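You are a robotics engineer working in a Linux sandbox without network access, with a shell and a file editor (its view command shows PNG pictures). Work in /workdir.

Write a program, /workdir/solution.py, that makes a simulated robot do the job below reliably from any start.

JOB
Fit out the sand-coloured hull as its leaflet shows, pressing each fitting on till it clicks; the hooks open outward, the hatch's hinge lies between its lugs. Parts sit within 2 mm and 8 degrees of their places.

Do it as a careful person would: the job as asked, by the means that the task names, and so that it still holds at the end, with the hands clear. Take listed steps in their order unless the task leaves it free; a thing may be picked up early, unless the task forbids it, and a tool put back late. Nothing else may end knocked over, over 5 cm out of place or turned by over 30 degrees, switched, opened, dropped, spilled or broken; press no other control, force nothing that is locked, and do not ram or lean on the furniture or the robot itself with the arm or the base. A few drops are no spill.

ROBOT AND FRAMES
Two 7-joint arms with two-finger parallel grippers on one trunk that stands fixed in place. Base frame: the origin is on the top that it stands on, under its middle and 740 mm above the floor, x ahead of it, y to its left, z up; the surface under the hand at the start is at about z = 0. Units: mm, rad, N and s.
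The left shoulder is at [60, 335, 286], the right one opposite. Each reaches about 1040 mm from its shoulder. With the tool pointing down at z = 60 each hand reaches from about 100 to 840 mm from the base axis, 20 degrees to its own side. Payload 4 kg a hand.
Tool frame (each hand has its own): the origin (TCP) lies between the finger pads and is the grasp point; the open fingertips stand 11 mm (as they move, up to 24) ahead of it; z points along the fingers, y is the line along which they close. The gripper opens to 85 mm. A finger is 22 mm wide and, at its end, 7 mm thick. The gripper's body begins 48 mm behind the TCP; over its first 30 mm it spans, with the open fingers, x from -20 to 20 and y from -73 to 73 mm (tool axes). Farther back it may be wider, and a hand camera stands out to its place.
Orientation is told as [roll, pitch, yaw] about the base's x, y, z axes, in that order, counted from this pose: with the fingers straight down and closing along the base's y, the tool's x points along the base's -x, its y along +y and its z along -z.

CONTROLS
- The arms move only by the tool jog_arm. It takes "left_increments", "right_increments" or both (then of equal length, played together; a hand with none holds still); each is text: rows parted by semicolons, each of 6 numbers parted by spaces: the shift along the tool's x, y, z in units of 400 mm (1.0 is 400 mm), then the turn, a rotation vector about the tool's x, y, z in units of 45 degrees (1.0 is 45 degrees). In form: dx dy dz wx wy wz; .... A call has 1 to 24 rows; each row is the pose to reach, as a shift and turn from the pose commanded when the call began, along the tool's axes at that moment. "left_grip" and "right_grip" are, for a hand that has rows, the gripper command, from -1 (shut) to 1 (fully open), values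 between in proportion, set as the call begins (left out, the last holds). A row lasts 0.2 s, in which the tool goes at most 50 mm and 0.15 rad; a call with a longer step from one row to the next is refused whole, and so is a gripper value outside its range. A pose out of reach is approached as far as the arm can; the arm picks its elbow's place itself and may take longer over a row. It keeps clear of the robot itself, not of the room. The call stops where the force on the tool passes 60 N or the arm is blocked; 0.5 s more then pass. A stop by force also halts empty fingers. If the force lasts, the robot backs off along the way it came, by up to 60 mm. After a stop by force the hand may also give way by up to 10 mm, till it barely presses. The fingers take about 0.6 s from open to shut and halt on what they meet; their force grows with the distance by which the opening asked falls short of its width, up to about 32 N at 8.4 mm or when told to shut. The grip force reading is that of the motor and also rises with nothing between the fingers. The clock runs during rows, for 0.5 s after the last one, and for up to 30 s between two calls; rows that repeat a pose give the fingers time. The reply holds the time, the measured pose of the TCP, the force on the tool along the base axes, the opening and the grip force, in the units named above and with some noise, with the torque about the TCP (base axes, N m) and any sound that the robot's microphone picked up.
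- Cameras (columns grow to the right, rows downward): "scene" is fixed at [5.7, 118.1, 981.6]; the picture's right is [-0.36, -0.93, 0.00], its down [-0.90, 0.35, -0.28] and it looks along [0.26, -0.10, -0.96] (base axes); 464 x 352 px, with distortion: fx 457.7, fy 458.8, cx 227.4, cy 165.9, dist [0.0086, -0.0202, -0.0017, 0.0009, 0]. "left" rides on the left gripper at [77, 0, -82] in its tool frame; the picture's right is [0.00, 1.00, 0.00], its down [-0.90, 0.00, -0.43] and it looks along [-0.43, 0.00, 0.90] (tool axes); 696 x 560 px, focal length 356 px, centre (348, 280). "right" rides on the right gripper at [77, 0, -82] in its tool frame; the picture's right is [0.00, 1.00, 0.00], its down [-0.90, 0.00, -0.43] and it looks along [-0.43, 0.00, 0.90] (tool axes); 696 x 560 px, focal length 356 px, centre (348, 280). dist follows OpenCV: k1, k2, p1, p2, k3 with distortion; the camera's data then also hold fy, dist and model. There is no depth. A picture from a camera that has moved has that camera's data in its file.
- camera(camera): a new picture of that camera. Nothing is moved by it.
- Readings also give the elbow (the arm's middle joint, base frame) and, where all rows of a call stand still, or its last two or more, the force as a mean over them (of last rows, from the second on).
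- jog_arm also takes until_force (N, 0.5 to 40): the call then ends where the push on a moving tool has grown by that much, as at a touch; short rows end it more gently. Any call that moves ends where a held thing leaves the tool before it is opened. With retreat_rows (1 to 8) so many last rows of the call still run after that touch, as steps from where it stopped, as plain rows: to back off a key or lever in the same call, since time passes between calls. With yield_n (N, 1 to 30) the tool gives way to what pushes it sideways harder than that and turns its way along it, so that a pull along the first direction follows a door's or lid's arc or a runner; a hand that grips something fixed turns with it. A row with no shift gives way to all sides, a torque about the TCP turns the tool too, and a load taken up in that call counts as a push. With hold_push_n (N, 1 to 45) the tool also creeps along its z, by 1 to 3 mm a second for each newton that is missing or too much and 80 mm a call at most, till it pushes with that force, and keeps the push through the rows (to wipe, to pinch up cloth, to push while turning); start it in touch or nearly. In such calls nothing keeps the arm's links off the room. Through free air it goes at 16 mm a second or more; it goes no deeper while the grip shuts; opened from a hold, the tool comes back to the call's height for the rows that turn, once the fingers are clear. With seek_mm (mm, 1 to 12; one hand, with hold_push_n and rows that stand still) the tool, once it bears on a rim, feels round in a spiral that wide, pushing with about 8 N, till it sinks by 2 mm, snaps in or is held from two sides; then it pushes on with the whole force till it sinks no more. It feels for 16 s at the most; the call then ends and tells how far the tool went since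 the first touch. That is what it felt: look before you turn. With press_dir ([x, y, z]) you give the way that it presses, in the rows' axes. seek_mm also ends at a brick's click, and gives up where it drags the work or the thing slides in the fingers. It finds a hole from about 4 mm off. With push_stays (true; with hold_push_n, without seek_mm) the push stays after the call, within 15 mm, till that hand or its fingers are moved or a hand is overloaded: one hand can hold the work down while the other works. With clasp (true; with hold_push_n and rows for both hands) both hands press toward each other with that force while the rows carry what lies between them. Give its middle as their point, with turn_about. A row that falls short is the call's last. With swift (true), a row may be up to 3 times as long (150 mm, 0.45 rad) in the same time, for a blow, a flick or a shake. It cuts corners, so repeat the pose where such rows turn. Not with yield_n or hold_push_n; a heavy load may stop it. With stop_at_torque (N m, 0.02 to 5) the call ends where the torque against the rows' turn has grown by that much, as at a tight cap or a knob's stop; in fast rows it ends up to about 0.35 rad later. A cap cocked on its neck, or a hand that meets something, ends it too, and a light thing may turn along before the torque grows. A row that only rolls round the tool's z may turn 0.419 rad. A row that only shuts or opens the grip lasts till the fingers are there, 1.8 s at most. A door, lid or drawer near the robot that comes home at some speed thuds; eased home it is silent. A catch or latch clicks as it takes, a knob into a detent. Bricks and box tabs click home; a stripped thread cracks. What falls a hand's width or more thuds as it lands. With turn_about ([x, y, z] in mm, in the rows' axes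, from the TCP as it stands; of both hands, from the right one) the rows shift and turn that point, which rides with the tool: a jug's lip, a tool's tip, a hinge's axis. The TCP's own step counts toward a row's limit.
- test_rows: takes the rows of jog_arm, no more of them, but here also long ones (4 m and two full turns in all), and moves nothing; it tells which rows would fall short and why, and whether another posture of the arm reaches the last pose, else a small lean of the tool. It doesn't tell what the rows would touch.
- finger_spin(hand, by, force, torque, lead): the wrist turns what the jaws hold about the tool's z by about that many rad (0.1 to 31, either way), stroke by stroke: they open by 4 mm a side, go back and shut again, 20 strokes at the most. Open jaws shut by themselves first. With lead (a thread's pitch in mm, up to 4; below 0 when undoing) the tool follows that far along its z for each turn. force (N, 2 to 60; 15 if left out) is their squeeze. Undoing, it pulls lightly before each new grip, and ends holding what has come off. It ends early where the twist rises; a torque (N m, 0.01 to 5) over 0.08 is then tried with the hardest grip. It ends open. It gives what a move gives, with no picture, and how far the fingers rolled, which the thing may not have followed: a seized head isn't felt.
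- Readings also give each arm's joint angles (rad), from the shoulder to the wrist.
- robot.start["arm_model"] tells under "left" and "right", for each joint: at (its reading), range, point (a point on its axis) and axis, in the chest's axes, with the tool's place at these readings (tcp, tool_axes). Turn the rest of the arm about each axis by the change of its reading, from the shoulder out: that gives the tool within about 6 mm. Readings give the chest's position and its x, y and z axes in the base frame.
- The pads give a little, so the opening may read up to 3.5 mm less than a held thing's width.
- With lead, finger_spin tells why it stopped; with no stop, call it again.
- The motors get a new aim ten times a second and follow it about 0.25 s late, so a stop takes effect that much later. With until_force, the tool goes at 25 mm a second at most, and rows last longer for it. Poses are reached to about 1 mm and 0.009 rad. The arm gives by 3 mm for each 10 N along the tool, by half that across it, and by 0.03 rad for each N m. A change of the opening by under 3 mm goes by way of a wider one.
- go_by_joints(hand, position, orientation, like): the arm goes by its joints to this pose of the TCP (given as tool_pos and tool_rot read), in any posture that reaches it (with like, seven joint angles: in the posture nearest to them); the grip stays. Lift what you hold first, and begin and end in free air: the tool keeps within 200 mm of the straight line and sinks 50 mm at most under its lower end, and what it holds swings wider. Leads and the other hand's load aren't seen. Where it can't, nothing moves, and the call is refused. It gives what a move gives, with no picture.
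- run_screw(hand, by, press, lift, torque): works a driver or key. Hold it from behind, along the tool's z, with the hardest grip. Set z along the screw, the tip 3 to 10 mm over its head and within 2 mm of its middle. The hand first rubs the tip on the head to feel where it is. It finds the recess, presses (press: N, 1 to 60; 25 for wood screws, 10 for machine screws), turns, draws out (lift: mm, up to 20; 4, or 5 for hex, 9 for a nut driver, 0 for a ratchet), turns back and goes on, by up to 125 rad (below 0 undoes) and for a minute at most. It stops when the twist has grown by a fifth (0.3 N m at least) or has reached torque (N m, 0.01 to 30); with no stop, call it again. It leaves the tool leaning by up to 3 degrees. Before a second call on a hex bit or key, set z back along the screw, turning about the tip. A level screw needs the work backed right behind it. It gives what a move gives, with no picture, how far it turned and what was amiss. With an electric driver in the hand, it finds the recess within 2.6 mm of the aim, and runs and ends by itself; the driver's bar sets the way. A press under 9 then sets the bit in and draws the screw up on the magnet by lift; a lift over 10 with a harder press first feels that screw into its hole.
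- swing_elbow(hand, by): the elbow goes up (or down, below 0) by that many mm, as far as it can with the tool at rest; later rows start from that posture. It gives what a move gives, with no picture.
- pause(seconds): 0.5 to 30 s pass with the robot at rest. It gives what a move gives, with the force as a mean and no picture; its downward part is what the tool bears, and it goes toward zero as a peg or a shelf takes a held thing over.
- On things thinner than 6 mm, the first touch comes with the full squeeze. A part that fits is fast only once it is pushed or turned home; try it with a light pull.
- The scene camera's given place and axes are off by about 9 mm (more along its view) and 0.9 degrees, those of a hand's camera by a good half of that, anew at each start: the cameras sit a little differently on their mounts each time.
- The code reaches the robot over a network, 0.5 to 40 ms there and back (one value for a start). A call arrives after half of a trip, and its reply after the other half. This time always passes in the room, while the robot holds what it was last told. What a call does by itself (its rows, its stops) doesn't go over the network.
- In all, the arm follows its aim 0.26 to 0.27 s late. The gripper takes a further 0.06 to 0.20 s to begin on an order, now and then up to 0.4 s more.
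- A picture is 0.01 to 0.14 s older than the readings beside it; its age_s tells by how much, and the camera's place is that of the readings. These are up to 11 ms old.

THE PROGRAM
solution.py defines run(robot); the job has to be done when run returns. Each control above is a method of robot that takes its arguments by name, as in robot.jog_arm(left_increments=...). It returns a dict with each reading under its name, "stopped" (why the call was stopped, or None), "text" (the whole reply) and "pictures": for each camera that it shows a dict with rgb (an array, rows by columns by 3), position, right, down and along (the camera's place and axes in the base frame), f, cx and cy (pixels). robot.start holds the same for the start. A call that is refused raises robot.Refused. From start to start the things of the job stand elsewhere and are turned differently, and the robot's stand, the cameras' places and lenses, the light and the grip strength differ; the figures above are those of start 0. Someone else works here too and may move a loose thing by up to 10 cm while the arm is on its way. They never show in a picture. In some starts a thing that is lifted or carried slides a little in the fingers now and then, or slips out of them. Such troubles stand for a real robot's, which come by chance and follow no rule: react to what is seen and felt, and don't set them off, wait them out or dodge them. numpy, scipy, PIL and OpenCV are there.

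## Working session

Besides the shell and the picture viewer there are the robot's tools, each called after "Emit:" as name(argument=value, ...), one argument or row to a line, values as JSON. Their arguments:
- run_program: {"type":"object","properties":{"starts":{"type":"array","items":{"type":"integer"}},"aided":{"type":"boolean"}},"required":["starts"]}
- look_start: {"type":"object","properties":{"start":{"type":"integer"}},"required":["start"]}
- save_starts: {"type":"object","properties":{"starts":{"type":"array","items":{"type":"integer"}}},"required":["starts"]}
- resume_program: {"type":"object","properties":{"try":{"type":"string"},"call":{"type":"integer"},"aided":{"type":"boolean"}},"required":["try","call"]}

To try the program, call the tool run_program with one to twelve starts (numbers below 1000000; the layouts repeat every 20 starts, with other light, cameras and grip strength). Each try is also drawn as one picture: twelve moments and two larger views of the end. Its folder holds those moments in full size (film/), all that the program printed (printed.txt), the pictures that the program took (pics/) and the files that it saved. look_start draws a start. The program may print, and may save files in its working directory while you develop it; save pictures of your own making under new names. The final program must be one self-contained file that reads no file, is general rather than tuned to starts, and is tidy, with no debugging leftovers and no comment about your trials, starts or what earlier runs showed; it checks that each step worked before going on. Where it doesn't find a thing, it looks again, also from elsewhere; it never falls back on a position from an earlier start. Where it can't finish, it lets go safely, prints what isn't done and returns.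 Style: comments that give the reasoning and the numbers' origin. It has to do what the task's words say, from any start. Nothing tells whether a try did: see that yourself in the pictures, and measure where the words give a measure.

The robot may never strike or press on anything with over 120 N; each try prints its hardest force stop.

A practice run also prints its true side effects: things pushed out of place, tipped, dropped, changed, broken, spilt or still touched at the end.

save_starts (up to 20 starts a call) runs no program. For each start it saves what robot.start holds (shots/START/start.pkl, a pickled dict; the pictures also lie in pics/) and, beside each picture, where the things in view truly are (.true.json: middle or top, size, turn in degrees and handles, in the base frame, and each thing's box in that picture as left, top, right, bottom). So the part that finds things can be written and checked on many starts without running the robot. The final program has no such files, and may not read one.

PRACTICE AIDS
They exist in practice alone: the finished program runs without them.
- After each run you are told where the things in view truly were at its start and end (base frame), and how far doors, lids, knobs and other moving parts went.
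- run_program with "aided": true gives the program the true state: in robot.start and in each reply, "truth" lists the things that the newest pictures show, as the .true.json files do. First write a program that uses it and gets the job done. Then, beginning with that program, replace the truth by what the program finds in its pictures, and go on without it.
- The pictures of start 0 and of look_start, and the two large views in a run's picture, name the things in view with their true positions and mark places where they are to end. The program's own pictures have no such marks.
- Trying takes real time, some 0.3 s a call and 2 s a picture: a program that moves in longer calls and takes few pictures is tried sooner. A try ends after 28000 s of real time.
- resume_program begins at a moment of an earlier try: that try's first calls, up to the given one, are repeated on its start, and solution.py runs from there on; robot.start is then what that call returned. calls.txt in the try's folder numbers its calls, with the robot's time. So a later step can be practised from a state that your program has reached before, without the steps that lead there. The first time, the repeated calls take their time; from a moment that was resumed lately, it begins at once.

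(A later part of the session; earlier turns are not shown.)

```bash
cd /workdir; cat src/f_job.py
```

```text
# -------------------------------------------------------------------- the job

EYE = np.array([77.0, 0, -82])  # a hand camera's place in its tool frame
SIGHT = about_y(-17 * DEG) @ Z  # the middle of that part of its picture which the fingers leave free
ATTEMPTS = 20  # for one step; turning a fitting over takes three of them

# Ways to look at a place, the best first: (times as far, degrees round it, degrees off the vertical, degrees of roll).
VANTAGES = sorted(grid([1, 1.25, 1.55], [0, 25, -25, 50, -50, 90, -90, 135, -135, 180], [35, 22, 45], [0, 40, -40, 90, -90, 180]),
                  key=lambda way: abs(way - [0, 0, 35, 0]) @ [150, 1, 2, 0.2])


@dataclass(eq=False)
class Thing:
    """A fitting that is not yet known to be fast on the hull."""
    kind: Kind
    pose: np.ndarray

    @property
    def middle(self):
        return apply(self.pose, self.kind.shape.middle)


def around(place, by):
    return (place[0] - by, place[0] + by), (place[1] - by, place[1] + by)


def within(place, area):
    return all(low < value < high for value, (low, high) in zip(place, area))


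class Job:
    def __init__(self, robot):
        self.link = Link(robot)
        self.arms = [Arm(self.link, "left"), Arm(self.link, "right")]  # the one at work comes first
        self.hull = self.cradled = self.rack = None  # cradled: the hull's pose as it was first found
        self.leaflet = leaflet()  # until it is measured, as near and as wide as it could be
        self.loose, self.fitted = [], {}  # fitted: step's number -> (kind, seat)
        self.carrying = None  # (kind, its pose in the tool frame)
        self.last_seen = None  # where a fitting was when it went missing
        self.setbacks = self.heard = 0  # setbacks in this step, and the number of sounds before it
        self.random = np.random.default_rng(0)

    # ---- what stands where

    def solids(self, without=None):
        """All that is known to be there; `without` is a Thing, HULL or RACK."""
        solids = TRUNK + list(COLUMNS.values())
        if self.hull is not None:
            solids += NEIGHBOURS.at(self.hull) + [self.leaflet.moved(self.hull)]
            solids += HULL.at(self.hull) if without is not HULL else []
            solids += [s for kind, seat in self.fitted.values() for s in kind.shape.at(self.hull @ seat)]
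        if self.rack is not None and without is not RACK:
            solids += RACK.at(self.rack)
        return solids + [s for thing in self.loose if thing is not without for s in thing.kind.shape.at(thing.pose)]

    def obstacles(self, arm, without=None):
        """What an arm must keep clear of.  Before the idle one moves, the other will have been stowed."""
        other, = (a for a in self.arms if a is not arm)
        tool, links = other.forward(other.joints if arm is self.arms[0] else other.rest()[1])
        cloud = np.vstack([links, balls(apply(tool, [0 * Z, -90 * Z]), [60, 90])])
        cubes = [Solid("any", box(-r, r, -r, r, -r, r) + centre) for *centre, r in cloud]
        guards = GUARDS.at(self.hull) if self.hull is not None else []
        return Obstacles(self.solids(without) + guards + cubes + [TABLE])

    @property
    def bench(self):
        """The part of the table where fittings may lie: from the robot to the leaflet, from the other kit to the wall."""
        x, y = self.hull[:2, 3]
        return (0, x + 130), (y - 450, y + 380)

    # ---- getting about

    def cloud(self, arm):
        cloud = hand_cloud(arm.opening)
        if arm.holding:
            kind, held = self.carrying
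            cloud = np.vstack([cloud, carried(held, kind.cloud)])
        return cloud

    def travel(self, arm, tool, joints, via=()):
        problem = (arm.tool, arm.joints), (tool, joints), self.cloud(arm), self.obstacles(arm)
        way = arm.holding and arm.glide(*problem, via) or arm.swing(*problem) or arm.explore(*problem)
        if not way:
            raise Blocked("no free way there")
        arm.follow(way)

    def stow(self, arm):
        try:
            self.travel(arm, *arm.rest())
        except Blocked:  # too near something for the bounds used here: straight up is free
            if arm.tool[2, 3] < 250:
                arm.feel(Z * (250 - arm.tool[2, 3]), 10)
            arm.go(*arm.rest())

    def use(self, arm):
        """Let this arm work, with the other one out of its way."""
        if arm is not self.arms[0]:
            self.stow(self.arms[0])
            self.arms.reverse()
        if not arm.camera.calibrated:
            self.calibrate(arm)

    # ---- looking

    def vantages(self, arm, target, distance, azimuth, taken):
        """Stations from which the camera sees a target, the best first, unlike the eyes already `taken`."""
        obstacles, cloud = self.obstacles(arm), hand_cloud(OPEN)
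        for far, swerve, slant, spin in VANTAGES:
            outward = about_z(azimuth + swerve * DEG) @ about_y(slant * DEG) @ Z
            if any(unit(eye - target) @ outward > np.cos(24 * DEG) for eye in taken):
                continue
            axes = about_z(azimuth + (swerve + spin + 180) * DEG) @ UPRIGHT
            axes = aligned(axes @ SIGHT, -outward) @ axes
            eye = target + outward * distance * far
            tool = frame(eye - axes @ EYE, axes)
            joints = arm.posture(tool, obstacles)
            if (joints is not None and obstacles.gap(carried(tool, cloud)) > 20
                    and cast(obstacles.solids, eye, -outward[None])[0][0] > distance * far - 45):
                yield tool, joints

    def look(self, arm, target, distance, azimuths):
        """Views of a target from about these azimuths (degrees), as many as the arm can get."""
        if arm.opening < OPEN - 5:
            arm.grip(OPEN)
        views = []
        for azimuth in azimuths:
            stations = self.vantages(arm, np.array(target, float), distance, azimuth * DEG, [v.eye for v in views])
            for station in itertools.islice(stations, 8):
                with contextlib.suppress(Blocked):
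                    self.travel(arm, *station)
                    views.append(arm.view())
                    break
        return views

    def look_round(self, target, distance, azimuths=(60, 180, 300)):
        """Views from several sides; other ones after each setback, and by the other arm if need be."""
        azimuths = np.array(azimuths) + (0, 20, -20, 45)[self.setbacks % 4]
        for arm in list(self.arms):
            self.use(arm)
            facing = np.arctan2(*arm.tool[1::-1, 0]) / DEG % 360
            views = self.look(arm, target, distance, azimuths[::1 if facing < azimuths.mean() else -1])
            if len(views) >= 2:
                return views
        raise Setback("no view of the place")

    def find_hull(self):
        """The hull's rough pose, from the pictures at hand or else from new ones."""
        pictures = self.link.readings["pictures"]
        views = [View(pictures[a.hand], a.camera, a.tool, a.opening) for a in self.arms if a.hand in pictures]
        for target in ([400, 50, 0], [400, 250, 0], [300, -150, 0], None):
            evidence = [Evidence(view, []) for view in views]
            pose, seen = find_slab(evidence, "sand", (85, 265), 51, ((150, 650), (-350, 450)))
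            if seen > 0.6:
                self.hull = pose
                return
            if target:
                self.stow(self.arms[1])
                views += self.look(self.arms[0], target, 480, [180])
        raise Setback("the hull is not to be seen")

    def calibrate(self, arm):
        """Fit a camera's mounting error and the hull's pose together, from views all round the hull."""
        first = not any(a.camera.calibrated for a in self.arms)
        for distance in (210, 260):
            views = [view for y, azimuths in ((-130, (-90, -170)), (0, (180,)), (130, (170, 90)), (-60, (70,)))
                     for view in self.look(arm, apply(self.hull, [0, y, 45]), distance, azimuths)]
            modes = freedom((8, 8, 0.5), (0.1, 0.1, 3)) if first else freedom((1, 1, 0.2), (0.05, 0.05, 0.3))
            fits = []
            for yaw in (0, np.pi)[:1 + first]:  # seen roughly, its two ends are alike
                arm.camera.mount = np.eye(4)
                pose, matched = refine(HULL, self.hull @ frame(axes=about_z(yaw)), modes, views, [],
                                       (20, 14, 9, 6, 4, 3, 2, 2), arm.camera)
                fits.append((matched, yaw, pose, arm.camera.mount))
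            matched, _, pose, arm.camera.mount = max(fits)
            if matched > 0.5 and len(views) >= 3:
                self.hull, arm.camera.calibrated = pose, True
                if first:
                    self.cradled = pose
                    self.find_leaflet(views)
                return
        raise Setback(f"the {arm.hand} camera could not be matched to the hull")

    def track_hull(self, views, extra=()):
        """The hull has about a millimetre of play in its cradle, so every view of it is used."""
        others = self.solids(HULL)[len(TRUNK):] + list(extra)
        pose, matched = refine(HULL, self.hull, freedom((0.7, 0.7, 0), (0, 0, 0.25)), views, others, (4, 3, 2))
        if matched > 0.4:
            self.hull = pose

    def find_leaflet(self, views):
        """The leaflet's foot is where the bare table behind the cradle ends."""
        xs, ys = np.arange(80, 170), np.arange(-310, 311, 10)
        points = apply(self.hull, grid(xs, ys, [0]))
        bare = np.max([sample(view.colour["table"], view.project(points)) for view in views], 0) > 0.5
        ends = (bare.reshape(len(xs), -1) * xs[:, None]).max(0)
        slope, foot = stats.siegelslopes(ends[abs(ys) <= 110], ys[abs(ys) <= 110])
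        if 85 < foot < 145:
            first, last = ys[ends < foot + slope * ys + 15][[0, -1]]
            spare = 20 + max(420 - (last - first), 0)  # it is 420 mm wide, even if less of it was seen
            self.leaflet = leaflet(foot - 6, slope, (first - spare, last + spare))

    def track_rack(self, views, evidence):
        pose, seen = find_slab(evidence, "white", (48, 220), 5, self.bench, ("red", "dark"), self.rack)
        slide = freedom((0.3, 0.3, 0), (0, 0, 0.2)) if pose is self.rack else freedom((3, 3, 0), (0, 0, 2))
        self.rack = refine(RACK, pose, slide, views, self.solids(RACK), (6, 4, 3))[0] if seen > 0.45 else None

    def study(self, views, area):
        """Bring all that is known up to date with these views; fittings within the area are found anew."""
        self.track_hull(views)
        self.loose = [thing for thing in self.loose if agreement(thing.kind, thing.pose, views, self.solids(thing)) > 0.4]
        before = [thing for thing in self.loose if within(thing.middle, area)]
        self.loose = [thing for thing in self.loose if thing not in before]
        evidence = [Evidence(view, self.solids(RACK)) for view in views]
        self.track_rack(views, evidence)
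        for e in evidence:
            e.explain(RACK.at(self.rack) if self.rack is not None else [])
        kinds = [kind for kind in KINDS if self.needed(kind)]
        for place in sightings(evidence, area):
            found = recognise(kinds, place, evidence, self.solids())
            if found:
                self.loose.append(Thing(*found))
                for e in evidence:
                    e.explain(found[0].shape.at(found[1]))
        # What was there before, and is neither found nor seen to be gone, is taken to be there still.
        self.loose += [old for old in before if all(norm(old.middle - new.middle) > 12 for new in self.loose)]

    def review(self, seat):
        """See what lies round a seat, and whether a tug has lifted the hull onto the cradle's stops."""
        place = (self.hull @ seat)[:3, 3]
        views = self.look_round(place + 10 * Z, 220)
        (level, fair), (lifted, better) = (
            refine(HULL, self.cradled, modes, views, self.solids(HULL), (14, 9, 6, 4, 3, 2))
            for modes in (freedom((1, 1, 0), (0, 0, 0.3)), freedom((3, 4, 4), (1.5, 2, 1))))
        if max(fair, better) > 0.4:
            self.hull = lifted if better > fair + 0.12 else level
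        self.study(views, around(place, 80))

    def needed(self, kind):
        return sum(k is kind and number not in self.fitted for number, (k, _) in enumerate(STEPS))

    def missing(self, kind):
        return self.needed(kind) - sum(thing.kind is kind for thing in self.loose)

    def survey(self):
        """Look over the whole bench, in two rows of overlapping views."""
        arm, ((x0, x1), (y0, y1)) = self.arms[0], self.bench
        rows = np.linspace(y1 - 130, y0 + 190, 4)
        views = []
        for x, azimuth, ys in ((x0 + 0.65 * (x1 - x0), 180, rows), (x0 + 0.3 * (x1 - x0), 0, rows[::-1])):
            for y in ys:
                views += self.look(arm, [x, y, 0], 340, [azimuth + 40 * (self.setbacks % 3)])
        self.study(views, self.bench)

    def search(self, kind):
        """Look for a missing fitting: where it was last, then all over, then closely round the hull."""
        if self.last_seen is not None:
            place, self.last_seen = self.last_seen * [1, 1, 0] + 15 * Z, None
            self.study(self.look_round(place, 240), around(place, 130))
        if self.missing(kind) > 0:
            self.survey()
        for x, y in grid([-60, 60], [-150, 0, 150]):
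            if self.missing(kind) > 0:
                place = apply(self.hull, [x, y, 35])
                self.study(self.look_round(place, 200), around(place, 90))

    def inspect(self, kind, seat):
        """Choose a fitting of this kind and look at it closely."""
        if self.missing(kind) > 0 and (self.last_seen is not None or self.missing(kind) == self.needed(kind)):
            self.search(kind)
        place = (self.hull @ seat)[:3, 3]
        things = [thing for thing in self.loose if thing.kind is kind]
        if not things:
            raise Setback("it is not to be found")
        # The nearest first, which also clears away any that has fallen by the seat.
        thing = min(things, key=lambda t: norm(t.middle - place) + 40 * self.setbacks * self.random.random())
        self.last_seen = thing.middle
        side = np.arctan2(*thing.pose[1::-1, 1]) / DEG % 180  # square to its y, the box shows its straps
        self.study(self.look_round(thing.middle, 180, side + np.array([0, 90, 180]) + 90 * (1 - 2 * (side > 90))),
                   around(thing.middle, 24))
        things = [t for t in self.loose if t.kind is kind and norm(t.middle - thing.middle) < 30]
        if not things:
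            raise Setback("it is no longer where it was")
        self.last_seen = None
        return min(things, key=lambda t: norm(t.middle - thing.middle))

    # ---- handling

    def options(self, thing):
        """(arm, cost of using it, its obstacles) for each arm.  Changing arms takes time, but may get round a setback."""
        return [(arm, 0.6 * (i != (self.setbacks % 3 == 2)), self.obstacles(arm, thing)) for i, arm in enumerate(self.arms)]
< truncated lines 291-320 >
...rn sum(norm(leg[-1] - leg[0]) * (1 + 3 * (abs(leg) < [100, 210]).all(1).mean()) + 15 for leg in legs)

        best = min((way for count in range(4) for way in itertools.combinations(corners, count)), key=toll)
        return [apply(self.hull, [*corner, 0]) + (end - apply(self.hull, [*b, 0])) for corner in best]

    def pick(self, thing, transfer):
        arm, kind, grasp = transfer.arm, thing.kind, transfer.grasp
        self.use(arm)
        arm.grip(transfer.width + transfer.pick.spare)
        self.travel(arm, backed(thing.pose @ grasp, APPROACH), transfer.pick.joints)
        # It may have been moved meanwhile.
        view, others = arm.view(), self.solids(thing)
        self.loose.remove(thing)
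        self.last_seen = thing.middle
        pose, matched = refine(kind.shape, thing.pose, freedom((0.5, 0.5, 0.1), (0.2, 0.2, 1)), [view], others, (4, 3, 2))
        if matched < 0.55 - 0.04 * self.setbacks or agreement(kind, pose, [view], others) < 0.7:
            raise Setback("it is no longer where it was")
        if arm.feel(backed(pose @ grasp, 2.5)[:3, 3] - arm.tool[:3, 3], 4):
            raise Setback("the fingers met something on the way down")
        arm.go(pose @ grasp, within=0.6)
        arm.grip(max(transfer.width - 9, 0))  # the full squeeze, but no further should it pop out
        if abs(arm.opening - transfer.width) > 3.5:  # the pads' give
            arm.grip(transfer.width + transfer.pick.spare)
            raise Setback("the fingers did not close on it")
        arm.holding, self.carrying = arm.opening, (kind, inverse(grasp))
        arm.go(raised(arm.tool, 18))
        self.measure(arm)

    def measure(self, arm):
        """Find how the fitting lies in the fingers, where it may have slid or tipped."""
        kind, held = self.carrying
        view, tool = arm.view(), arm.tool
        pose, axes = tool @ held, tool[:3, :3]
        pads = apply(tool, Z * (tip_lead(arm.opening) - 6)) - pose[:3, 3]
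        # The pads centre and square it; it can slide, mostly downward, and turn between them.
        modes = np.c_[freedom((0.7, 0.2, 0.7), (0.5, 4, 0.5), axes, pads), np.r_[3 * np.cross(axes[:, 1], np.cross(Z, axes[:, 1])), 0, 0, 0],
                      np.r_[0, 0, 0, pose[:3, 2] * 2 * DEG * (kind is HATCH)]]
        others = self.solids()
        found, matched = refine(kind.shape, pose, modes, [view], others, (9, 6, 4, 3, 2))
        if matched < 0.6:
            far, more = refine(kind.shape, pose, 3 * modes, [view], others, (24, 16, 10, 6, 4, 3, 2))
            found = far if more > matched + 0.15 else found
        if agreement(kind, found, [view], others) < 0.7:
            raise Setback("it lies askew in the fingers")
        self.carrying = kind, inverse(tool) @ found
        self.track_hull([view], kind.shape.at(found))

    def carry(self, arm, pose, joints, height):
        """Take the fitting to some height above a pose."""
        tool = raised(pose, height) @ inverse(self.carrying[1])
        self.travel(arm, *(arm.station(tool, joints) or (tool, joints)), self.detour(arm.tool[:3, 3], tool[:3, 3]))
        self.measure(arm)

    def let_go(self, arm, spare):
        """Open, draw back, and note where the fitting was left."""
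        kind, held = self.carrying
        thing = Thing(kind, arm.tool @ held)
        arm.ease()
        arm.grip(arm.opening + spare)
        self.loose.append(thing)
        self.carrying = self.last_seen = None
        arm.go(backed(arm.tool, APPROACH))
        return thing

    def set_down(self, arm, stop):
        self.carry(arm, stop.pose, stop.joints, 12)
        arm.go(raised(stop.pose, 2.5) @ inverse(self.carrying[1]))
        arm.feel(-Z * 6, 1.5)
        self.let_go(arm, stop.spare)

    @property
    def clicked(self):
        """Whether the last sound in this step was a click, and not that of something coming loose again."""
        return self.link.sounds[self.heard:][-1:] in (["snap"], ["click"])

    def insert(self, arm, stop):
        """Press the fitting on with the fingers that hold it, and leave it there."""
        kind, seat = self.carrying[0], inverse(self.hull) @ stop.pose
        self.carry(arm, stop.pose, stop.joints, kind.entry + 9)

        def proud():
            return (arm.tool @ self.carrying[1] - self.hull @ seat)[2, 3]

        for feel_round in (False, False, True, True):
            arm.go(raised(self.hull @ seat, kind.entry + 1.5) @ inverse(self.carrying[1]), within=0.35)
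            arm.push(-Z, 6)
            if not self.clicked and proud() > kind.entry - 4 and feel_round:
                arm.push(-Z, 10, rows=2, seek_mm=3)
            if not self.clicked and proud() < kind.entry - 4:  # it has entered and is only tight, or else has slid
                arm.push(-Z, 14)
                if not self.clicked:
                    self.measure(arm)
            if self.clicked or proud() < kind.entry - 4:  # pulling it out again could lift the hull
                return self.let_go(arm, stop.spare)
            arm.go(raised(arm.tool, kind.entry + 6 - proud()))
            self.measure(arm)
        raise Setback("it does not go on")

    def poise(self, thing, top, onward):
        """Hold shut fingertips just over a point of a fitting, with room for some shifts from there."""
        arms, cloud = self.options(thing), hand_cloud(0)
        for lean, aside, (arm, _, obstacles), yaw in itertools.product(
                (0, 20, -20, 40, -40), (0, 4, -4), arms, (0, 180, 90, 270, 45, 135, 225, 315)):
            axes = about_z(yaw * DEG) @ UPRIGHT @ about_y(lean * DEG)
            edge = -11 * np.sign(lean)  # leaning, the fingers touch with their low edge
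            tool = frame(top + 4 * Z - axes @ [edge, aside, tip_lead(0)], axes)
            if all(obstacles.gap(carried(frame(shift) @ tool, cloud)) > FINGER_GAP for shift in (0 * Z, *onward)):
                joints = arm.posture(tool, obstacles, [raised(tool, APPROACH)])
                if joints is not None:
                    with contextlib.suppress(Blocked):
                        self.use(arm)
                        arm.grip(0)
                        self.travel(arm, raised(tool, APPROACH), joints)
                        return arm, tool
        raise Blocked("the fingers cannot get at its top")

    def press(self, thing):
        """Press on a fitting that is on its place but has not clicked."""
        arm, tool = self.poise(thing, apply(thing.pose, thing.kind.shape.corners[:, 2].max() * Z), [-8 * Z])
        for force in (6, 12, 8, 8):  # again if it stays silent at first, or springs back
            before = len(self.link.sounds)
            arm.go(tool)
            arm.push(-Z, force)
            arm.go(raised(tool, APPROACH))
            heard = self.link.sounds[before:]
            if heard[-1:] != ["pop"] and (heard or force > 10):
                break

    def drag(self, thing):
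        """Slide a fitting that cannot be gripped toward free space, with fingertips on its top."""
        points, obstacles = apply(thing.pose, thing.kind.cloud[:, :3]), Obstacles(self.solids(thing))
        crest = points[points[:, 2] > points[:, 2].max() - 1.5]
        tops = crest.mean(0) + 0.7 * np.vstack([0 * Z, self.random.choice(crest, 3) - crest.mean(0)])

        def merit(shift):  # room at the end, less what it would scrape on the way
            scrape = min(obstacles.gap(balls(points + 2 * Z + shift * share), 0) for share in np.linspace(0.1, 1, 8))
            return obstacles.gap(balls(thing.middle[None] + 25 * Z + shift), 60) + 8 * scrape + 6 * self.random.random()

        shifts = [about_z(angle * DEG) @ X * length for length, angle in grid([15, 30, 45], np.arange(0, 360, 15))]
        for shift, top in itertools.product(sorted(shifts, key=merit, reverse=True)[:8], tops):
            with contextlib.suppress(Blocked):
                arm, tool = self.poise(thing, top, [shift * share - 4 * Z for share in np.linspace(0, 1, 6)])
                self.loose.remove(thing)
                self.last_seen = thing.middle + shift
                arm.feel(tool[:3, 3] - 2 * Z - arm.tool[:3, 3], 4)
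                arm.push(-Z, 5)
                arm.feel(shift, 10)
                arm.feel(Z * APPROACH, 10)
                return
        raise Blocked("the fingers cannot get at it")

    def offset(self, thing, seat):
        """How far a fitting is from a seat: sideways, upward, and the angle."""
        seat = self.hull @ seat
        shift = thing.pose[:3, 3] - seat[:3, 3]
        angle = apart(thing.kind.twins, seat[:3, :3], thing.pose[:3, :3])
        return norm(shift[:2]), shift[2], np.arccos(min(thing.pose[2, 2], 1)) if thing.kind is WHEEL else angle

    def sits(self, thing, seat, views):
        """Whether the views show a fitting on its seat, within the job's 2 mm and 8 degrees."""
        self.track_hull(views)
        kind, others = thing.kind, self.solids(thing)
        modes = freedom((0.7, 0.7, 2), (2, 2, 2 * (kind is not WHEEL)))
        thing.pose = refine(kind.shape, self.hull @ seat, modes, views, others)[0]
        sideways, upward, angle = self.offset(thing, seat)
        return max(sideways, upward) < 2 and angle < 8 * DEG and agreement(kind, thing.pose, views, others) > 0.7

    def attempt(self, kind, seat):
        """One round of looking and acting; tells whether the fitting is now fast on its seat."""
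        thing = self.inspect(kind, seat)
        sideways, upward, angle = self.offset(thing, seat)
        entered = sideways < 3.5 and upward < kind.entry - 2 and angle < 15 * DEG
        if not entered or not self.clicked and self.setbacks % 3 == 2:  # pressing alone has not helped
            self.heard = len(self.link.sounds)
            goals = [Goal(0, [self.hull @ seat @ twin], seat=True) for twin in kind.twins] + self.stands(thing)
            transfer = plan(kind, thing.pose, goals, self.options(thing), lambda n: 0.15 * self.setbacks * self.random.random(n))
            if transfer is None:
                self.drag(thing)
                return False
            self.pick(thing, transfer)
            if not transfer.seat:
                self.set_down(transfer.arm, transfer.place)
                return False
            thing = self.insert(transfer.arm, transfer.place)
        if not self.clicked:
            self.press(thing)
        if not self.sits(thing, seat, [self.arms[0].view()]):  # if in doubt from here, look from two sides
            if not self.sits(thing, seat, self.look_round(thing.middle, 190, (120, 240))):
                raise Setback("it does not sit on its place")
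        # If it clicked once and pressing brings no second click, then what popped since was another fitting.
        if not set(self.link.sounds[self.heard:]) - {"pop"}:
            raise Setback("it has not clicked")
        self.loose.remove(thing)
        return True

    def recover(self):
        """After a setback: set down what is still held, and get the hand into free air."""
        arm = self.arms[0]
        if self.carrying and self.last_seen is not None:
            self.last_seen = (arm.tool @ self.carrying[1])[:3, 3]
            if not arm.holding:  # what has slipped may still hang by a corner
                arm.grip(arm.opening + 12)
        with contextlib.suppress(Setback):
            if arm.holding:
                kind, held = self.carrying
                arm.feel(Z * 15, 8)
                obstacles = self.obstacles(arm)
                goals = [goal for goal in self.stands(Thing(kind, arm.tool @ held))
                         if leaning((goal.poses[0] @ inverse(held))[None], arm.opening)[0] < np.inf]
                stop = next(filter(None, (release(arm, goal, inverse(held), arm.opening, obstacles) for goal in goals)), None)
                if stop:
                    self.set_down(arm, stop)
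        with contextlib.suppress(Setback):
            if arm.holding:  # no better place was reached: down to whatever is below
                arm.feel(-Z * arm.tool[2, 3], 2)
                self.let_go(arm, 8)
        self.carrying = None
        if self.obstacles(arm).gap(carried(arm.tool, hand_cloud(OPEN)), 25) < 20:
            arm.feel(Z * 45, 8)

    def fit(self, number):
        """Do one step of the leaflet."""
        kind, seat = STEPS[number]
        self.setbacks, self.heard, reason = 0, len(self.link.sounds), "it could not be brought upright"
        for _ in range(ATTEMPTS):
            try:
                if self.attempt(kind, seat):
                    self.fitted[number] = kind, seat
                    return
            except (Setback, ValueError) as setback:  # the latter: pictures that give nothing to compute with
                self.setbacks, reason = self.setbacks + 1, str(setback)
                with contextlib.suppress(Setback, ValueError):
                    self.recover()
                    if self.setbacks % 5 == 4:  # what is taken for this kind may be something else
                        self.loose = [thing for thing in self.loose if thing.kind is not kind]
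                    self.review(seat)
        raise Setback(f"{kind.name}: {reason}")

    def check(self):
        """Look at the fitted hull once more, and take back into the work whatever has left its seat."""
        views = [view for y in (-130, 0, 130) for view in self.look_round(apply(self.hull, [0, y, 50]), 220, (120, 240))]
        for number, (kind, seat) in reversed(list(self.fitted.items())):
            del self.fitted[number]
            thing = Thing(kind, self.hull @ seat)
            self.loose.append(thing)
            if self.sits(thing, seat, views):
                if self.link.fast <= len(self.fitted):  # one of them has popped since it clicked
                    with contextlib.suppress(Setback):
                        self.press(thing)
                self.loose.remove(thing)
                self.fitted[number] = kind, seat

    def work(self):
        self.find_hull()
        for arm in self.arms[::-1]:
            self.stow(arm)
        self.use(self.arms[0])
        self.survey()
        for _ in range(3):
            for number in range(len(STEPS)):
                if number not in self.fitted:
                    self.fit(number)
            self.check()
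            if len(self.fitted) == len(STEPS):
                break


def run(robot):
    job = Job(robot)
    try:
        job.work()
    except (Setback, ValueError) as setback:
        print(f"Stopped: {setback}.")
    with contextlib.suppress(Setback):
        job.recover()
        job.stow(job.arms[0])
    left = [kind.name for number, (kind, _) in enumerate(STEPS) if number not in job.fitted]
    if left:
        print(f"Not fitted: {', '.join(left)}.")
    elif job.link.fast < len(STEPS):
        print("All ten fittings sit in their places, but one was heard to come loose and did not click again.")
    else:
        print("All ten fittings have clicked on and sit in their places.")
```

```bash
cd /workdir; sed -n 288,325p src/f_job.py; cat force.py; cat harness.py
```

```text
    def options(self, thing):
        """(arm, cost of using it, its obstacles) for each arm.  Changing arms takes time, but may get round a setback."""
        return [(arm, 0.6 * (i != (self.setbacks % 3 == 2)), self.obstacles(arm, thing)) for i, arm in enumerate(self.arms)]

    def stands(self, thing):
        """Goals on free patches of the table; the nearer to upright the fitting comes to stand, the cheaper."""
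        kind = thing.kind
        spots = grid(np.arange(120, 400, 15), np.arange(-240, 400, 15), [3])
        free = np.min([solid.distance(spots) for solid in self.solids(thing)], 0)
        stretch = np.max([abs(norm(spots[:, :2] - arm.shoulder[:2], axis=1) - 450) for arm in self.arms], 0)
        merit = np.minimum(free, 110) - 0.5 * np.maximum(stretch - 130, 0) - 0.08 * norm(spots - thing.middle, axis=1)
        merit[free < kind.shape.radius + 10] = -np.inf
        chosen = []
        while len(chosen) < 3 and merit.max() > -np.inf:
            chosen.append(spots[merit.argmax()] * [1, 1, 0])
            merit[norm(spots - chosen[-1], axis=1) < 70] = -np.inf
        goals, arms = [], self.options(thing)
        for down in kind.stands:
            poses = [frame(spot, about_z(yaw * DEG)) @ kind.lying(down) for spot in chosen
                     for yaw in self.random.permutation(12) * 30]
            poses = [pose for pose in poses if can_right(kind, pose, arms)]
            if poses:  # merely shifting it, no more upright than before, is the last resort
                goals.append(Goal(6 + 3 * down[2] + 10 * (-down[2] < thing.pose[2, 2] + 0.5), poses))
        return goals

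    def detour(self, start, end):
        """Corners of a way that is short, and shortest over the hull, where a fall would be worst."""
        a, b = apply(inverse(self.hull), [start, end])[:, :2]
        corners = [(-120, 230 * np.sign(a[1])), (-120, b[1]), (-120, 230 * np.sign(b[1])), (b[0], 230 * np.sign(b[1]))]

        def toll(way):
            legs = [np.linspace(p, q, 40) for p, q in itertools.pairwise([a, *way, b])]
            return sum(norm(leg[-1] - leg[0]) * (1 + 3 * (abs(leg) < [100, 210]).all(1).mean()) + 15 for leg in legs)

        best = min((way for count in range(4) for way in itertools.combinations(corners, count)), key=toll)
        return [apply(self.hull, [*corner, 0]) + (end - apply(self.hull, [*b, 0])) for corner in best]

    def pick(self, thing, transfer):


# dev only: let go of each fitting once on the last stretch of its way, to practise recovery
ATTEMPTS = 10
_follow, _fit, _insert = Arm.follow, Job.fit, Job.insert
def follow(arm, stations):
    if not (G.get('armed') and G.get('inserting') and arm.holding): return _follow(arm, stations)
    G['armed'] = False
    way = [(arm.tool, arm.joints)] + list(stations); left = G['rng'].uniform(8, 90)
    for i in range(len(way) - 1, 0, -1):
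        d = norm((way[i][0] - way[i - 1][0])[:2, 3])
        if d > left: break
        left -= d
    t = 1 - min(left / max(d, 1e-6), 1); a, b = way[i - 1], way[i]
    _follow(arm, way[1:i]); arm.go(nudged(a[0], t * difference(b[0], a[0])), a[1] + t * (b[1] - a[1]))
    j = G['job']; say('   FORCED drop at', apply(inverse(j.hull), (arm.tool @ j.carrying[1])[:3, 3]).round())
    arm.grip(arm.opening + 6)
    raise Dropped('forced')
def insert(j, arm, stop):
    G['inserting'] = True
    try: return _insert(j, arm, stop)
    finally: G['inserting'] = False
def fit(j, number):
    G.setdefault('rng', np.random.default_rng(int(j.link.robot.start['pictures']['scene']['rgb'].sum())))
    if number in G.setdefault('given up', set()): return
    G['armed'] = number not in G.setdefault('tried', set()); G['tried'].add(number)
    try: _fit(j, number)
    except Setback as e:
        say('GAVE UP', number, e); print('GAVE UP', number, e); G['given up'].add(number)
Arm.follow, Job.fit, Job.insert = follow, fit, insert
# ...and drag it once afterwards, whether or not it could be gripped
_plan = plan
def plan(kind, pose, *a):
    if G.get('drag') and G['job'].setbacks:
        G['drag'] = False; return None
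    return _plan(kind, pose, *a)
_fit2 = Job.fit
def fit2(j, number):
    G['drag'] = number in (2, 3, 4, 6, 8, 9) and number not in G.get('tried', ())
    _fit2(j, number)
Job.fit = fit2
ATTEMPTS = 14


# ======================= dev harness (not part of the final program) =======================
import pickle, time, traceback
np.set_printoptions(suppress=True, precision=2, linewidth=200)
LOG = open('trace.txt', 'w')
PICS = open('views.pkl', 'wb')
G = dict(real={}, n=0, truth={}, job=None, t0=time.time(), views=0, last=None)
def say(*a):
    print('[%d]' % G['n'], *a, file=LOG, flush=True)
def dump(*rec):
    pickle.dump(rec, PICS); PICS.flush()
def show(T):
    return '%s z%s x%s' % (T[:3, 3].round(1), T[:3, 2].round(2), T[:3, 0].round(2))
class Spy:
    def __init__(s, r): s.r = r; s.start = r.start; s.Refused = r.Refused; s.f = open('replies.txt', 'w')
    def __getattr__(s, k):
        def f(**a):
            t = time.time()
            try: r = getattr(s.r, k)(**a)
            except s.Refused as e:
                say('!! refused', k, e, a); raise
            G['n'] += 1; G['real'][k] = G['real'].get(k, 0) + time.time() - t
            s.f.write('#%d %s %s\n%s\n' % (G['n'], k, str(a)[:300], r['text'].split('truth')[0])); s.f.flush()
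            if k == 'camera': G['last'] = r.get('truth')
            else:
                for l in r['text'].split('truth')[0].split('\n'):
                    if l and (not l.startswith(('left_', 'right_', 'left j', 'right j', 'time', 'chest', 'hardest', 'stops so', 'head'))): say('   >>', k, l[:200])
            return r
        return f
def wrap(cls, name, before=None, after=None):
    f = getattr(cls, name) if not isinstance(cls, dict) else cls[name]
    def g(*a, **k):
        if before: before(*a, **k)
        t = time.time()
        try: r = f(*a, **k)
        except Setback as e:
            if name in ('attempt', 'work'): say('XX', name, type(e).__name__, e)
            raise
        except Exception:
            if name == 'attempt': say('XX BUG', traceback.format_exc())
            raise
        if after: after(r, time.time() - t, *a, **k)
        return r
    if isinstance(cls, dict): cls[name] = g
    else: setattr(cls, name, g)
_vinit = View.__init__
def vinit(s, picture, camera, tool, opening):
    _vinit(s, picture, camera, tool, opening)
    s.id = G['views']; G['views'] += 1; s.truth = G['last']; s.call = G['n']
    dump('view', s.id, G['n'], {k: v for k, v in picture.items() if k != 'rgb'}, [a.hand for a in G['job'].arms if a.camera is camera][0], tool, opening, s.truth)
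View.__init__ = vinit
def state(j):
    return dict(hull=j.hull, rack=j.rack, loose=[(t.kind.name, t.pose) for t in j.loose], fitted=list(j.fitted),
                mounts={a.hand: a.camera.mount for a in j.arms}, carrying=j.carrying and (j.carrying[0].name, j.carrying[1]))
TRUE_MID = {'hatch cover': [-5, 0, 5.5]}
def err(kind, pose, truth):
    c = apply(pose, TRUE_MID.get(kind.name, kind.shape.middle))
    T = [t for t in truth or [] if kind.name in t['name']]
    if not T: return 'no truth'
    t = min(T, key=lambda t: norm(t['centre'] - c))
    return 'err %s yaw %.0f/%.0f tilt %.0f/%s' % ((c - t['centre']).round(1), np.arctan2(pose[1, 0], pose[0, 0]) / DEG, t['yaw'], np.arccos(np.clip(pose[2, 2], -1, 1)) / DEG, t['tilt'])
def b_study(j, views, area):
    dump('study', [v.id for v in views], area, state(j)); G['old'] = list(j.loose)
def a_study(r, dt, j, views, area):
    truth = [t for v in views for t in v.truth or []][::-1]
    say('study', [v.id for v in views], '%.1fs' % dt, 'hull', j.hull[:3, 3].round(2), '%.2f' % (np.arctan2(j.hull[1, 0], j.hull[0, 0]) / DEG), 'rack', j.rack is not None and j.rack[:2, 3].round(1), 'n', len(j.loose))
    for t in j.loose:
        if t not in G['old']: say('    +', t.kind.name, t.middle.round(1), err(t.kind, t.pose, truth))
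    dump('studied', [v.id for v in views], state(j))
wrap(Job, 'study', b_study, a_study)
wrap(Job, 'calibrate', lambda j, arm: dump('calibrate', G['views'], state(j)), lambda r, dt, j, arm: (say('calibrated', arm.hand, difference(arm.camera.mount, np.eye(4)) * [1, 1, 1, 1e3, 1e3, 1e3], show(j.hull)), dump('calibrated', G['views'], state(j))))
wrap(Job, 'attempt', lambda j, kind, seat: say('== attempt', kind.name, seat[:3, 3], 'setbacks', j.setbacks, 't', j.link.readings['time_s']), lambda r, dt, *a: say('   ->', r))
wrap(Job, 'work')
def a_plan(r, dt, kind, pose, *a):
    if r is None: return say('plan: none %.1fs' % dt)
    t0, t1 = r.pick.pose @ r.grasp, r.place.pose @ r.grasp
    say('plan %.1fs' % dt, r.arm.hand, 'seat' if r.seat else 'DOWN ' + show(r.place.pose), 'w', r.width, 'tip', apply(r.grasp, Z * tip_lead(r.width)).round(1), 'tilt %.0f/%.0f' % (np.arccos(-t0[2, 2].clip(-1, 1)) / DEG, np.arccos(-t1[2, 2].clip(-1, 1)) / DEG),
        'cam', t1[:3, 0].round(1), 'spare', r.pick.spare, r.place.spare, 'cost %.2f %.2f' % (r.pick.cost, r.place.cost), 'q3', r.pick.joints[2].round(2), r.place.joints[2].round(2))
wrap(globals(), 'plan', None, a_plan)
def b_measure(j, arm): G['held'] = j.carrying[1]; G['hull'] = j.hull; dump('measure', G['views'], state(j))
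def a_measure(r, dt, j, arm):
    k, h = j.carrying
    say('   measure', G['views'] - 1, 'w %.1f m %.2f a %.2f' % (arm.opening, G['matched'], G['agree']), difference(h, G['held']) * [1, 1, 1, 57, 57, 57], err(k, arm.tool @ h, G['last']), 'hull', (difference(j.hull, G['hull']) * 1)[:2])
wrap(Job, 'measure', b_measure, a_measure)
def a_push(r, dt, arm, d, f, **k):
    j = G['job']
    say('   push', f, k, 'foot', j.carrying and apply(inverse(j.hull), (arm.tool @ j.carrying[1])[:3, 3]).round(2), 'F', arm.reading('ft_force'))
wrap(Arm, 'push', None, a_push)
wrap(Job, 'sits', lambda j, t, seat, views: dump('sits', [v.id for v in views], t.kind.name, seat, state(j)), lambda r, dt, j, t, seat, views: say('   sits', r, [v.id for v in views][:2], 'm %.2f a %.2f' % (G['matched'], G['agree']), t.kind.name, np.array(j.offset(t, seat)) * [1, 1, 57], err(t.kind, t.pose, [x for v in views for x in v.truth or []])))
wrap(globals(), 'refine', None, lambda r, dt, shape, *a, **k: shape is not HULL and G.update(matched=r[1]))
wrap(globals(), 'agreement', None, lambda r, dt, *a: G.update(agree=r))
def b_feel(arm, shift, force):
    if force == 4: say('   pickview', G['views'] - 1, 'm %.2f a %.2f' % (G['matched'], G['agree']))
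wrap(Arm, 'feel', b_feel)
wrap(Job, 'press', lambda j, t: say('   PRESS', t.kind.name))
wrap(Job, 'search', lambda j, k: say('   SEARCH', k.name, j.last_seen))
_jinit = Job.__init__
def jinit(s, robot): _jinit(s, robot); G['job'] = s
Job.__init__ = jinit
_run = run
def run(robot):
    try: _run(Spy(robot))
    except Exception:
        say(traceback.format_exc()); print(traceback.format_exc()[-600:])
    say('END real %.0f sim %s' % (time.time() - G['t0'], G['job'].link.readings['time_s']), G['job'].link.sounds, {k: round(v) for k, v in G['real'].items()})
wrap(Job, 'drag', lambda j, t: say('   DRAG', t.kind.name, t.middle.round(1)), lambda r, dt, j, t: say('   dragged to', j.last_seen.round(1), '%.0fs' % dt))
wrap(Job, 'review', None, lambda r, dt, j, seat: say('   reviewed', difference(j.hull, j.cradled) * [1, 1, 1, 57, 57, 57]))
```

```bash
cd /workdir; awk -v a=335 -v b=385 '{n=substr($1,2)+0; if(n>=a&&n<=b)print}' runs/024_start17/trace.txt | cut -c1-220; echo; awk -v a=1150 -v b=1345 '{n=substr($1,2)+0; if(n>=a&&n<=b)print}' runs/024_start7/trace.txt | cut -c1-200
```

```text
[345] study [75, 76, 77] 1.3s hull [413.91  64.71   0.12] -0.17 rack [287.7 163.8] n 8
[345]     + spare wheel [ 148.8 -164.7    7.3] err [-0.2  0.3  0.3] yaw -152/-4 tilt 0/0
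[345] plan 8.4s right seat w 30 tip [6.3 3.7 4. ] tilt 20/20 cam [ 0.   0.9 -0.3] spare 14 8 cost 0.26 0.07 q3 0.0 0.0
[349]    pickview 78 m 0.90 a 0.98
[355]    measure 79 w 30.1 m 0.89 a 0.98 [-0.02  0.09 -1.18  0.01 -2.81  0.06] err [ 0.4 -0.2  1.3] yaw -152/-5 tilt 3/0 hull [0. 0.]
[360]    FORCED drop at [ -43. -141.   75.]
[361] XX attempt Dropped forced
[363]    >> jog_arm heard: thud
[372] study [80, 81, 82] 0.8s hull [414.77  64.47   0.12] -0.02 rack [287.9 163.8] n 7
[372]    reviewed [-0.34 -0.04  0.    0.   -0.    0.06]
[372] == attempt spare wheel [   0.   -124.62   52.  ] setbacks 1 t 730.5
[372]    SEARCH spare wheel [370.3  -76.52  75.  ]
[381] study [83, 84, 85] 1.0s hull [414.82  64.4    0.12] 0.01 rack [287.7 163.8] n 7

[1150]    measure 234 w 22.1 m 0.83 a 0.99 [-0.84 -0.07  0.12  0.08 -1.88 -0.02] err [0.2 0.5 0.4] yaw 86/-94 tilt 2/0 hull [-0.43  0.26]
[1156]    FORCED drop at [ 52. 191.  50.]
[1157] XX attempt Dropped forced
[1168] study [235, 236, 237] 0.7s hull [415.04  63.77   0.15] 0.22 rack [245.8 216.6] n 2
[1168]     + mud flap [466.  254.   18.5] err [-0.  -0.  -0.5] yaw 89/-91 tilt 0/0
[1168]    reviewed [ 0.16 -0.56  0.    0.   -0.    0.21]
[1168] == attempt mud flap [ 52.  152.6  16. ] setbacks 1 t 2298.3
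[1177] study [238, 239, 240] 0.7s hull [415.    63.67   0.15] 0.26 rack [245.7 216.6] n 2
[1177]     + mud flap [465.7 253.7  18.6] err [-0.3 -0.3 -0.4] yaw 89/-91 tilt 0/0
[1177]    DRAG mud flap [465.7 253.7  18.6]
[1179]    pickview 240 m 0.66 a 0.92
[1181]    push 5 {} foot None F [ 0.1 -0.1  5.5]
[1182]    >> jog_arm right hand out of reach, approached as far as the arm can: row 2 (row 2: joint 4 at its end (1 is at the shoulder); short by 18.0 mm and 0.0 rad)
[1183]    dragged to [465.7 298.7  18.6] 14s
[1183]    -> False
[1183] == attempt mud flap [ 52.  152.6  16. ] setbacks 1 t 2345.7
[1183]    SEARCH mud flap [465.74 298.73  18.57]
[1193] study [241, 242, 243] 1.1s hull [414.54  63.6    0.15] 0.11 rack [245.7 216.4] n 2
[1193]     + mud flap [465.9 267.3   2.3] err [-0.1 -0.7  0.3] yaw 122/90 tilt 90/90
[1206] study [244, 245, 246] 1.0s hull [414.85  63.67   0.15] 0.27 rack [245.5 216.6] n 2
[1206]     + mud flap [466.1 267.5   2.4] err [ 0.1 -0.5  0.4] yaw -26/90 tilt 90/90
[1206] plan 0.4s left DOWN [215.7 -31.1   2.2] z[0.5  0.87 0.  ] x[-0. -0.  1.] w 22.0 tip [-1.5  0.  22.5] tilt 0/0 cam [-0.5 -0.9  0. ] spare 14 8 cost 0.23 0.25 q3 0.0 0.0
[1213]    pickview 247 m 0.91 a 0.98
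[1219]    measure 248 w 22.2 m 0.82 a 0.99 [-0.27 -0.09 -0.61  0.02  1.15 -0.17] err [-0.2  0.2  0.3] yaw 86/155 tilt 91/90 hull [0.71 0.36]
[1230]    measure 249 w 22.2 m 0.85 a 0.99 [-0.21 -0.03  0.4   0.02 -0.23 -0.07] err [0.9 1.  0.3] yaw -157/-132 tilt 90/89 hull [0. 0.]
[1232]    >> jog_arm stopped in row 1 (left hand): the force on the tool changed by as much as was asked; the commanded pose now lies on the row's line, as far along as the tool got
[1234]    -> False
[1234] == attempt mud flap [ 52.  152.6  16. ] setbacks 1 t 2441.5
[1244] study [250, 251, 252] 1.1s hull [415.56  64.03   0.15] 0.36 rack [246.5 215.8] n 2
[1244]     + mud flap [254.  306.   27.5] err [0.  0.  0.5] yaw 85/-94 tilt 0/0
[1244] plan 1.9s left seat w 4.6 tip [ 0.   1.2 33.1] tilt 10/10 cam [ 1.   0.  -0.2] spare 14 8 cost 0.00 0.12 q3 0.0 0.0
[1248]    pickview 253 m 0.66 a 0.91
[1254]    measure 254 w 4.2 m 0.78 a 0.94 [-0.83  0.46  0.57 -0.5  -1.31  0.06] err [-0.1  0.1  0.5] yaw 86/-94 tilt 2/1 hull [0. 0.]
[1263]    measure 255 w 4.2 m 0.61 a 0.98 [-0.97  0.05  0.65 -0.06 -1.53 -0.14] err [-0.5 -0.  -0.2] yaw 91/-90 tilt 2/2 hull [0.66 0.06]
[1267]    push 6 {} foot [ 53.18 151.89  22.63] F [-0.7  0.4  6.5]
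[1270]    measure 256 w 4.2 m 0.74 a 0.97 [-2.6  -0.2   4.45  0.18 -4.58 -0.16] err [-2.3  0.7 -4.1] yaw 91/-90 tilt 5/3 hull [-0.35  0.04]
[1274]    push 6 {} foot [ 52.9  152.27  17.73] F [-1.1  0.3  5.3]
[1275]    push 14 {} foot [ 53.6  151.78  17.63] F [-2.7 -0.3 12.3]
[1277]    measure 257 w 4.2 m 0.68 a 0.96 [ 1.08 -0.19 -0.16  0.22  1.4  -0.08] err [-1.2 -0.2 -3.9] yaw 91/-90 tilt 2/8 hull [ 0.14 -0.05]
[1284]    PRESS mud flap
[1288]    push 6 {} foot None F [0.1 0.6 5.3]
[1291]    push 12 {} foot None F [ 1.5 -0.9 12. ]
[1294]    sits True [258] m 0.50 a 0.74 mud flap [0.38 0.23 1.5 ] err [12.3 -0.3  0.6] yaw -91/-90 tilt 1/91
[1294] XX attempt Setback it has not clicked
[1304] study [259, 260, 261] 1.1s hull [415.24  64.15   0.15] 0.24 rack [246.  216.5] n 2
[1304]    reviewed [ 0.36 -0.19  0.    0.   -0.    0.23]
[1304] == attempt mud flap [ 52.  152.6  16. ] setbacks 2 t 2561.6
[1313] study [262, 263, 264] 1.0s hull [415.02  64.     0.15] 0.21 rack [245.5 216.4] n 2
[1313] plan 1.0s right seat w 22.0 tip [-7.2  0.  16.3] tilt 9/10 cam [-0.   1.   0.2] spare 7 8 cost 0.18 0.09 q3 0.0 0.0
[1318] XX attempt Setback it is no longer where it was
[1328] study [266, 267, 268] 0.6s hull [414.9   63.7    0.15] 0.25 rack [245.8 216. ] n 1
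[1328]    reviewed [ 0.02 -0.63  0.    0.   -0.    0.24]
[1328] == attempt mud flap [ 52.  152.6  16. ] setbacks 3 t 2617.8
[1328]    SEARCH mud flap [467.25 216.68  34.63]
[1337] study [269, 270, 271] 1.0s hull [414.99  64.05   0.15] 0.24 rack [245.5 216.5] n 1
```

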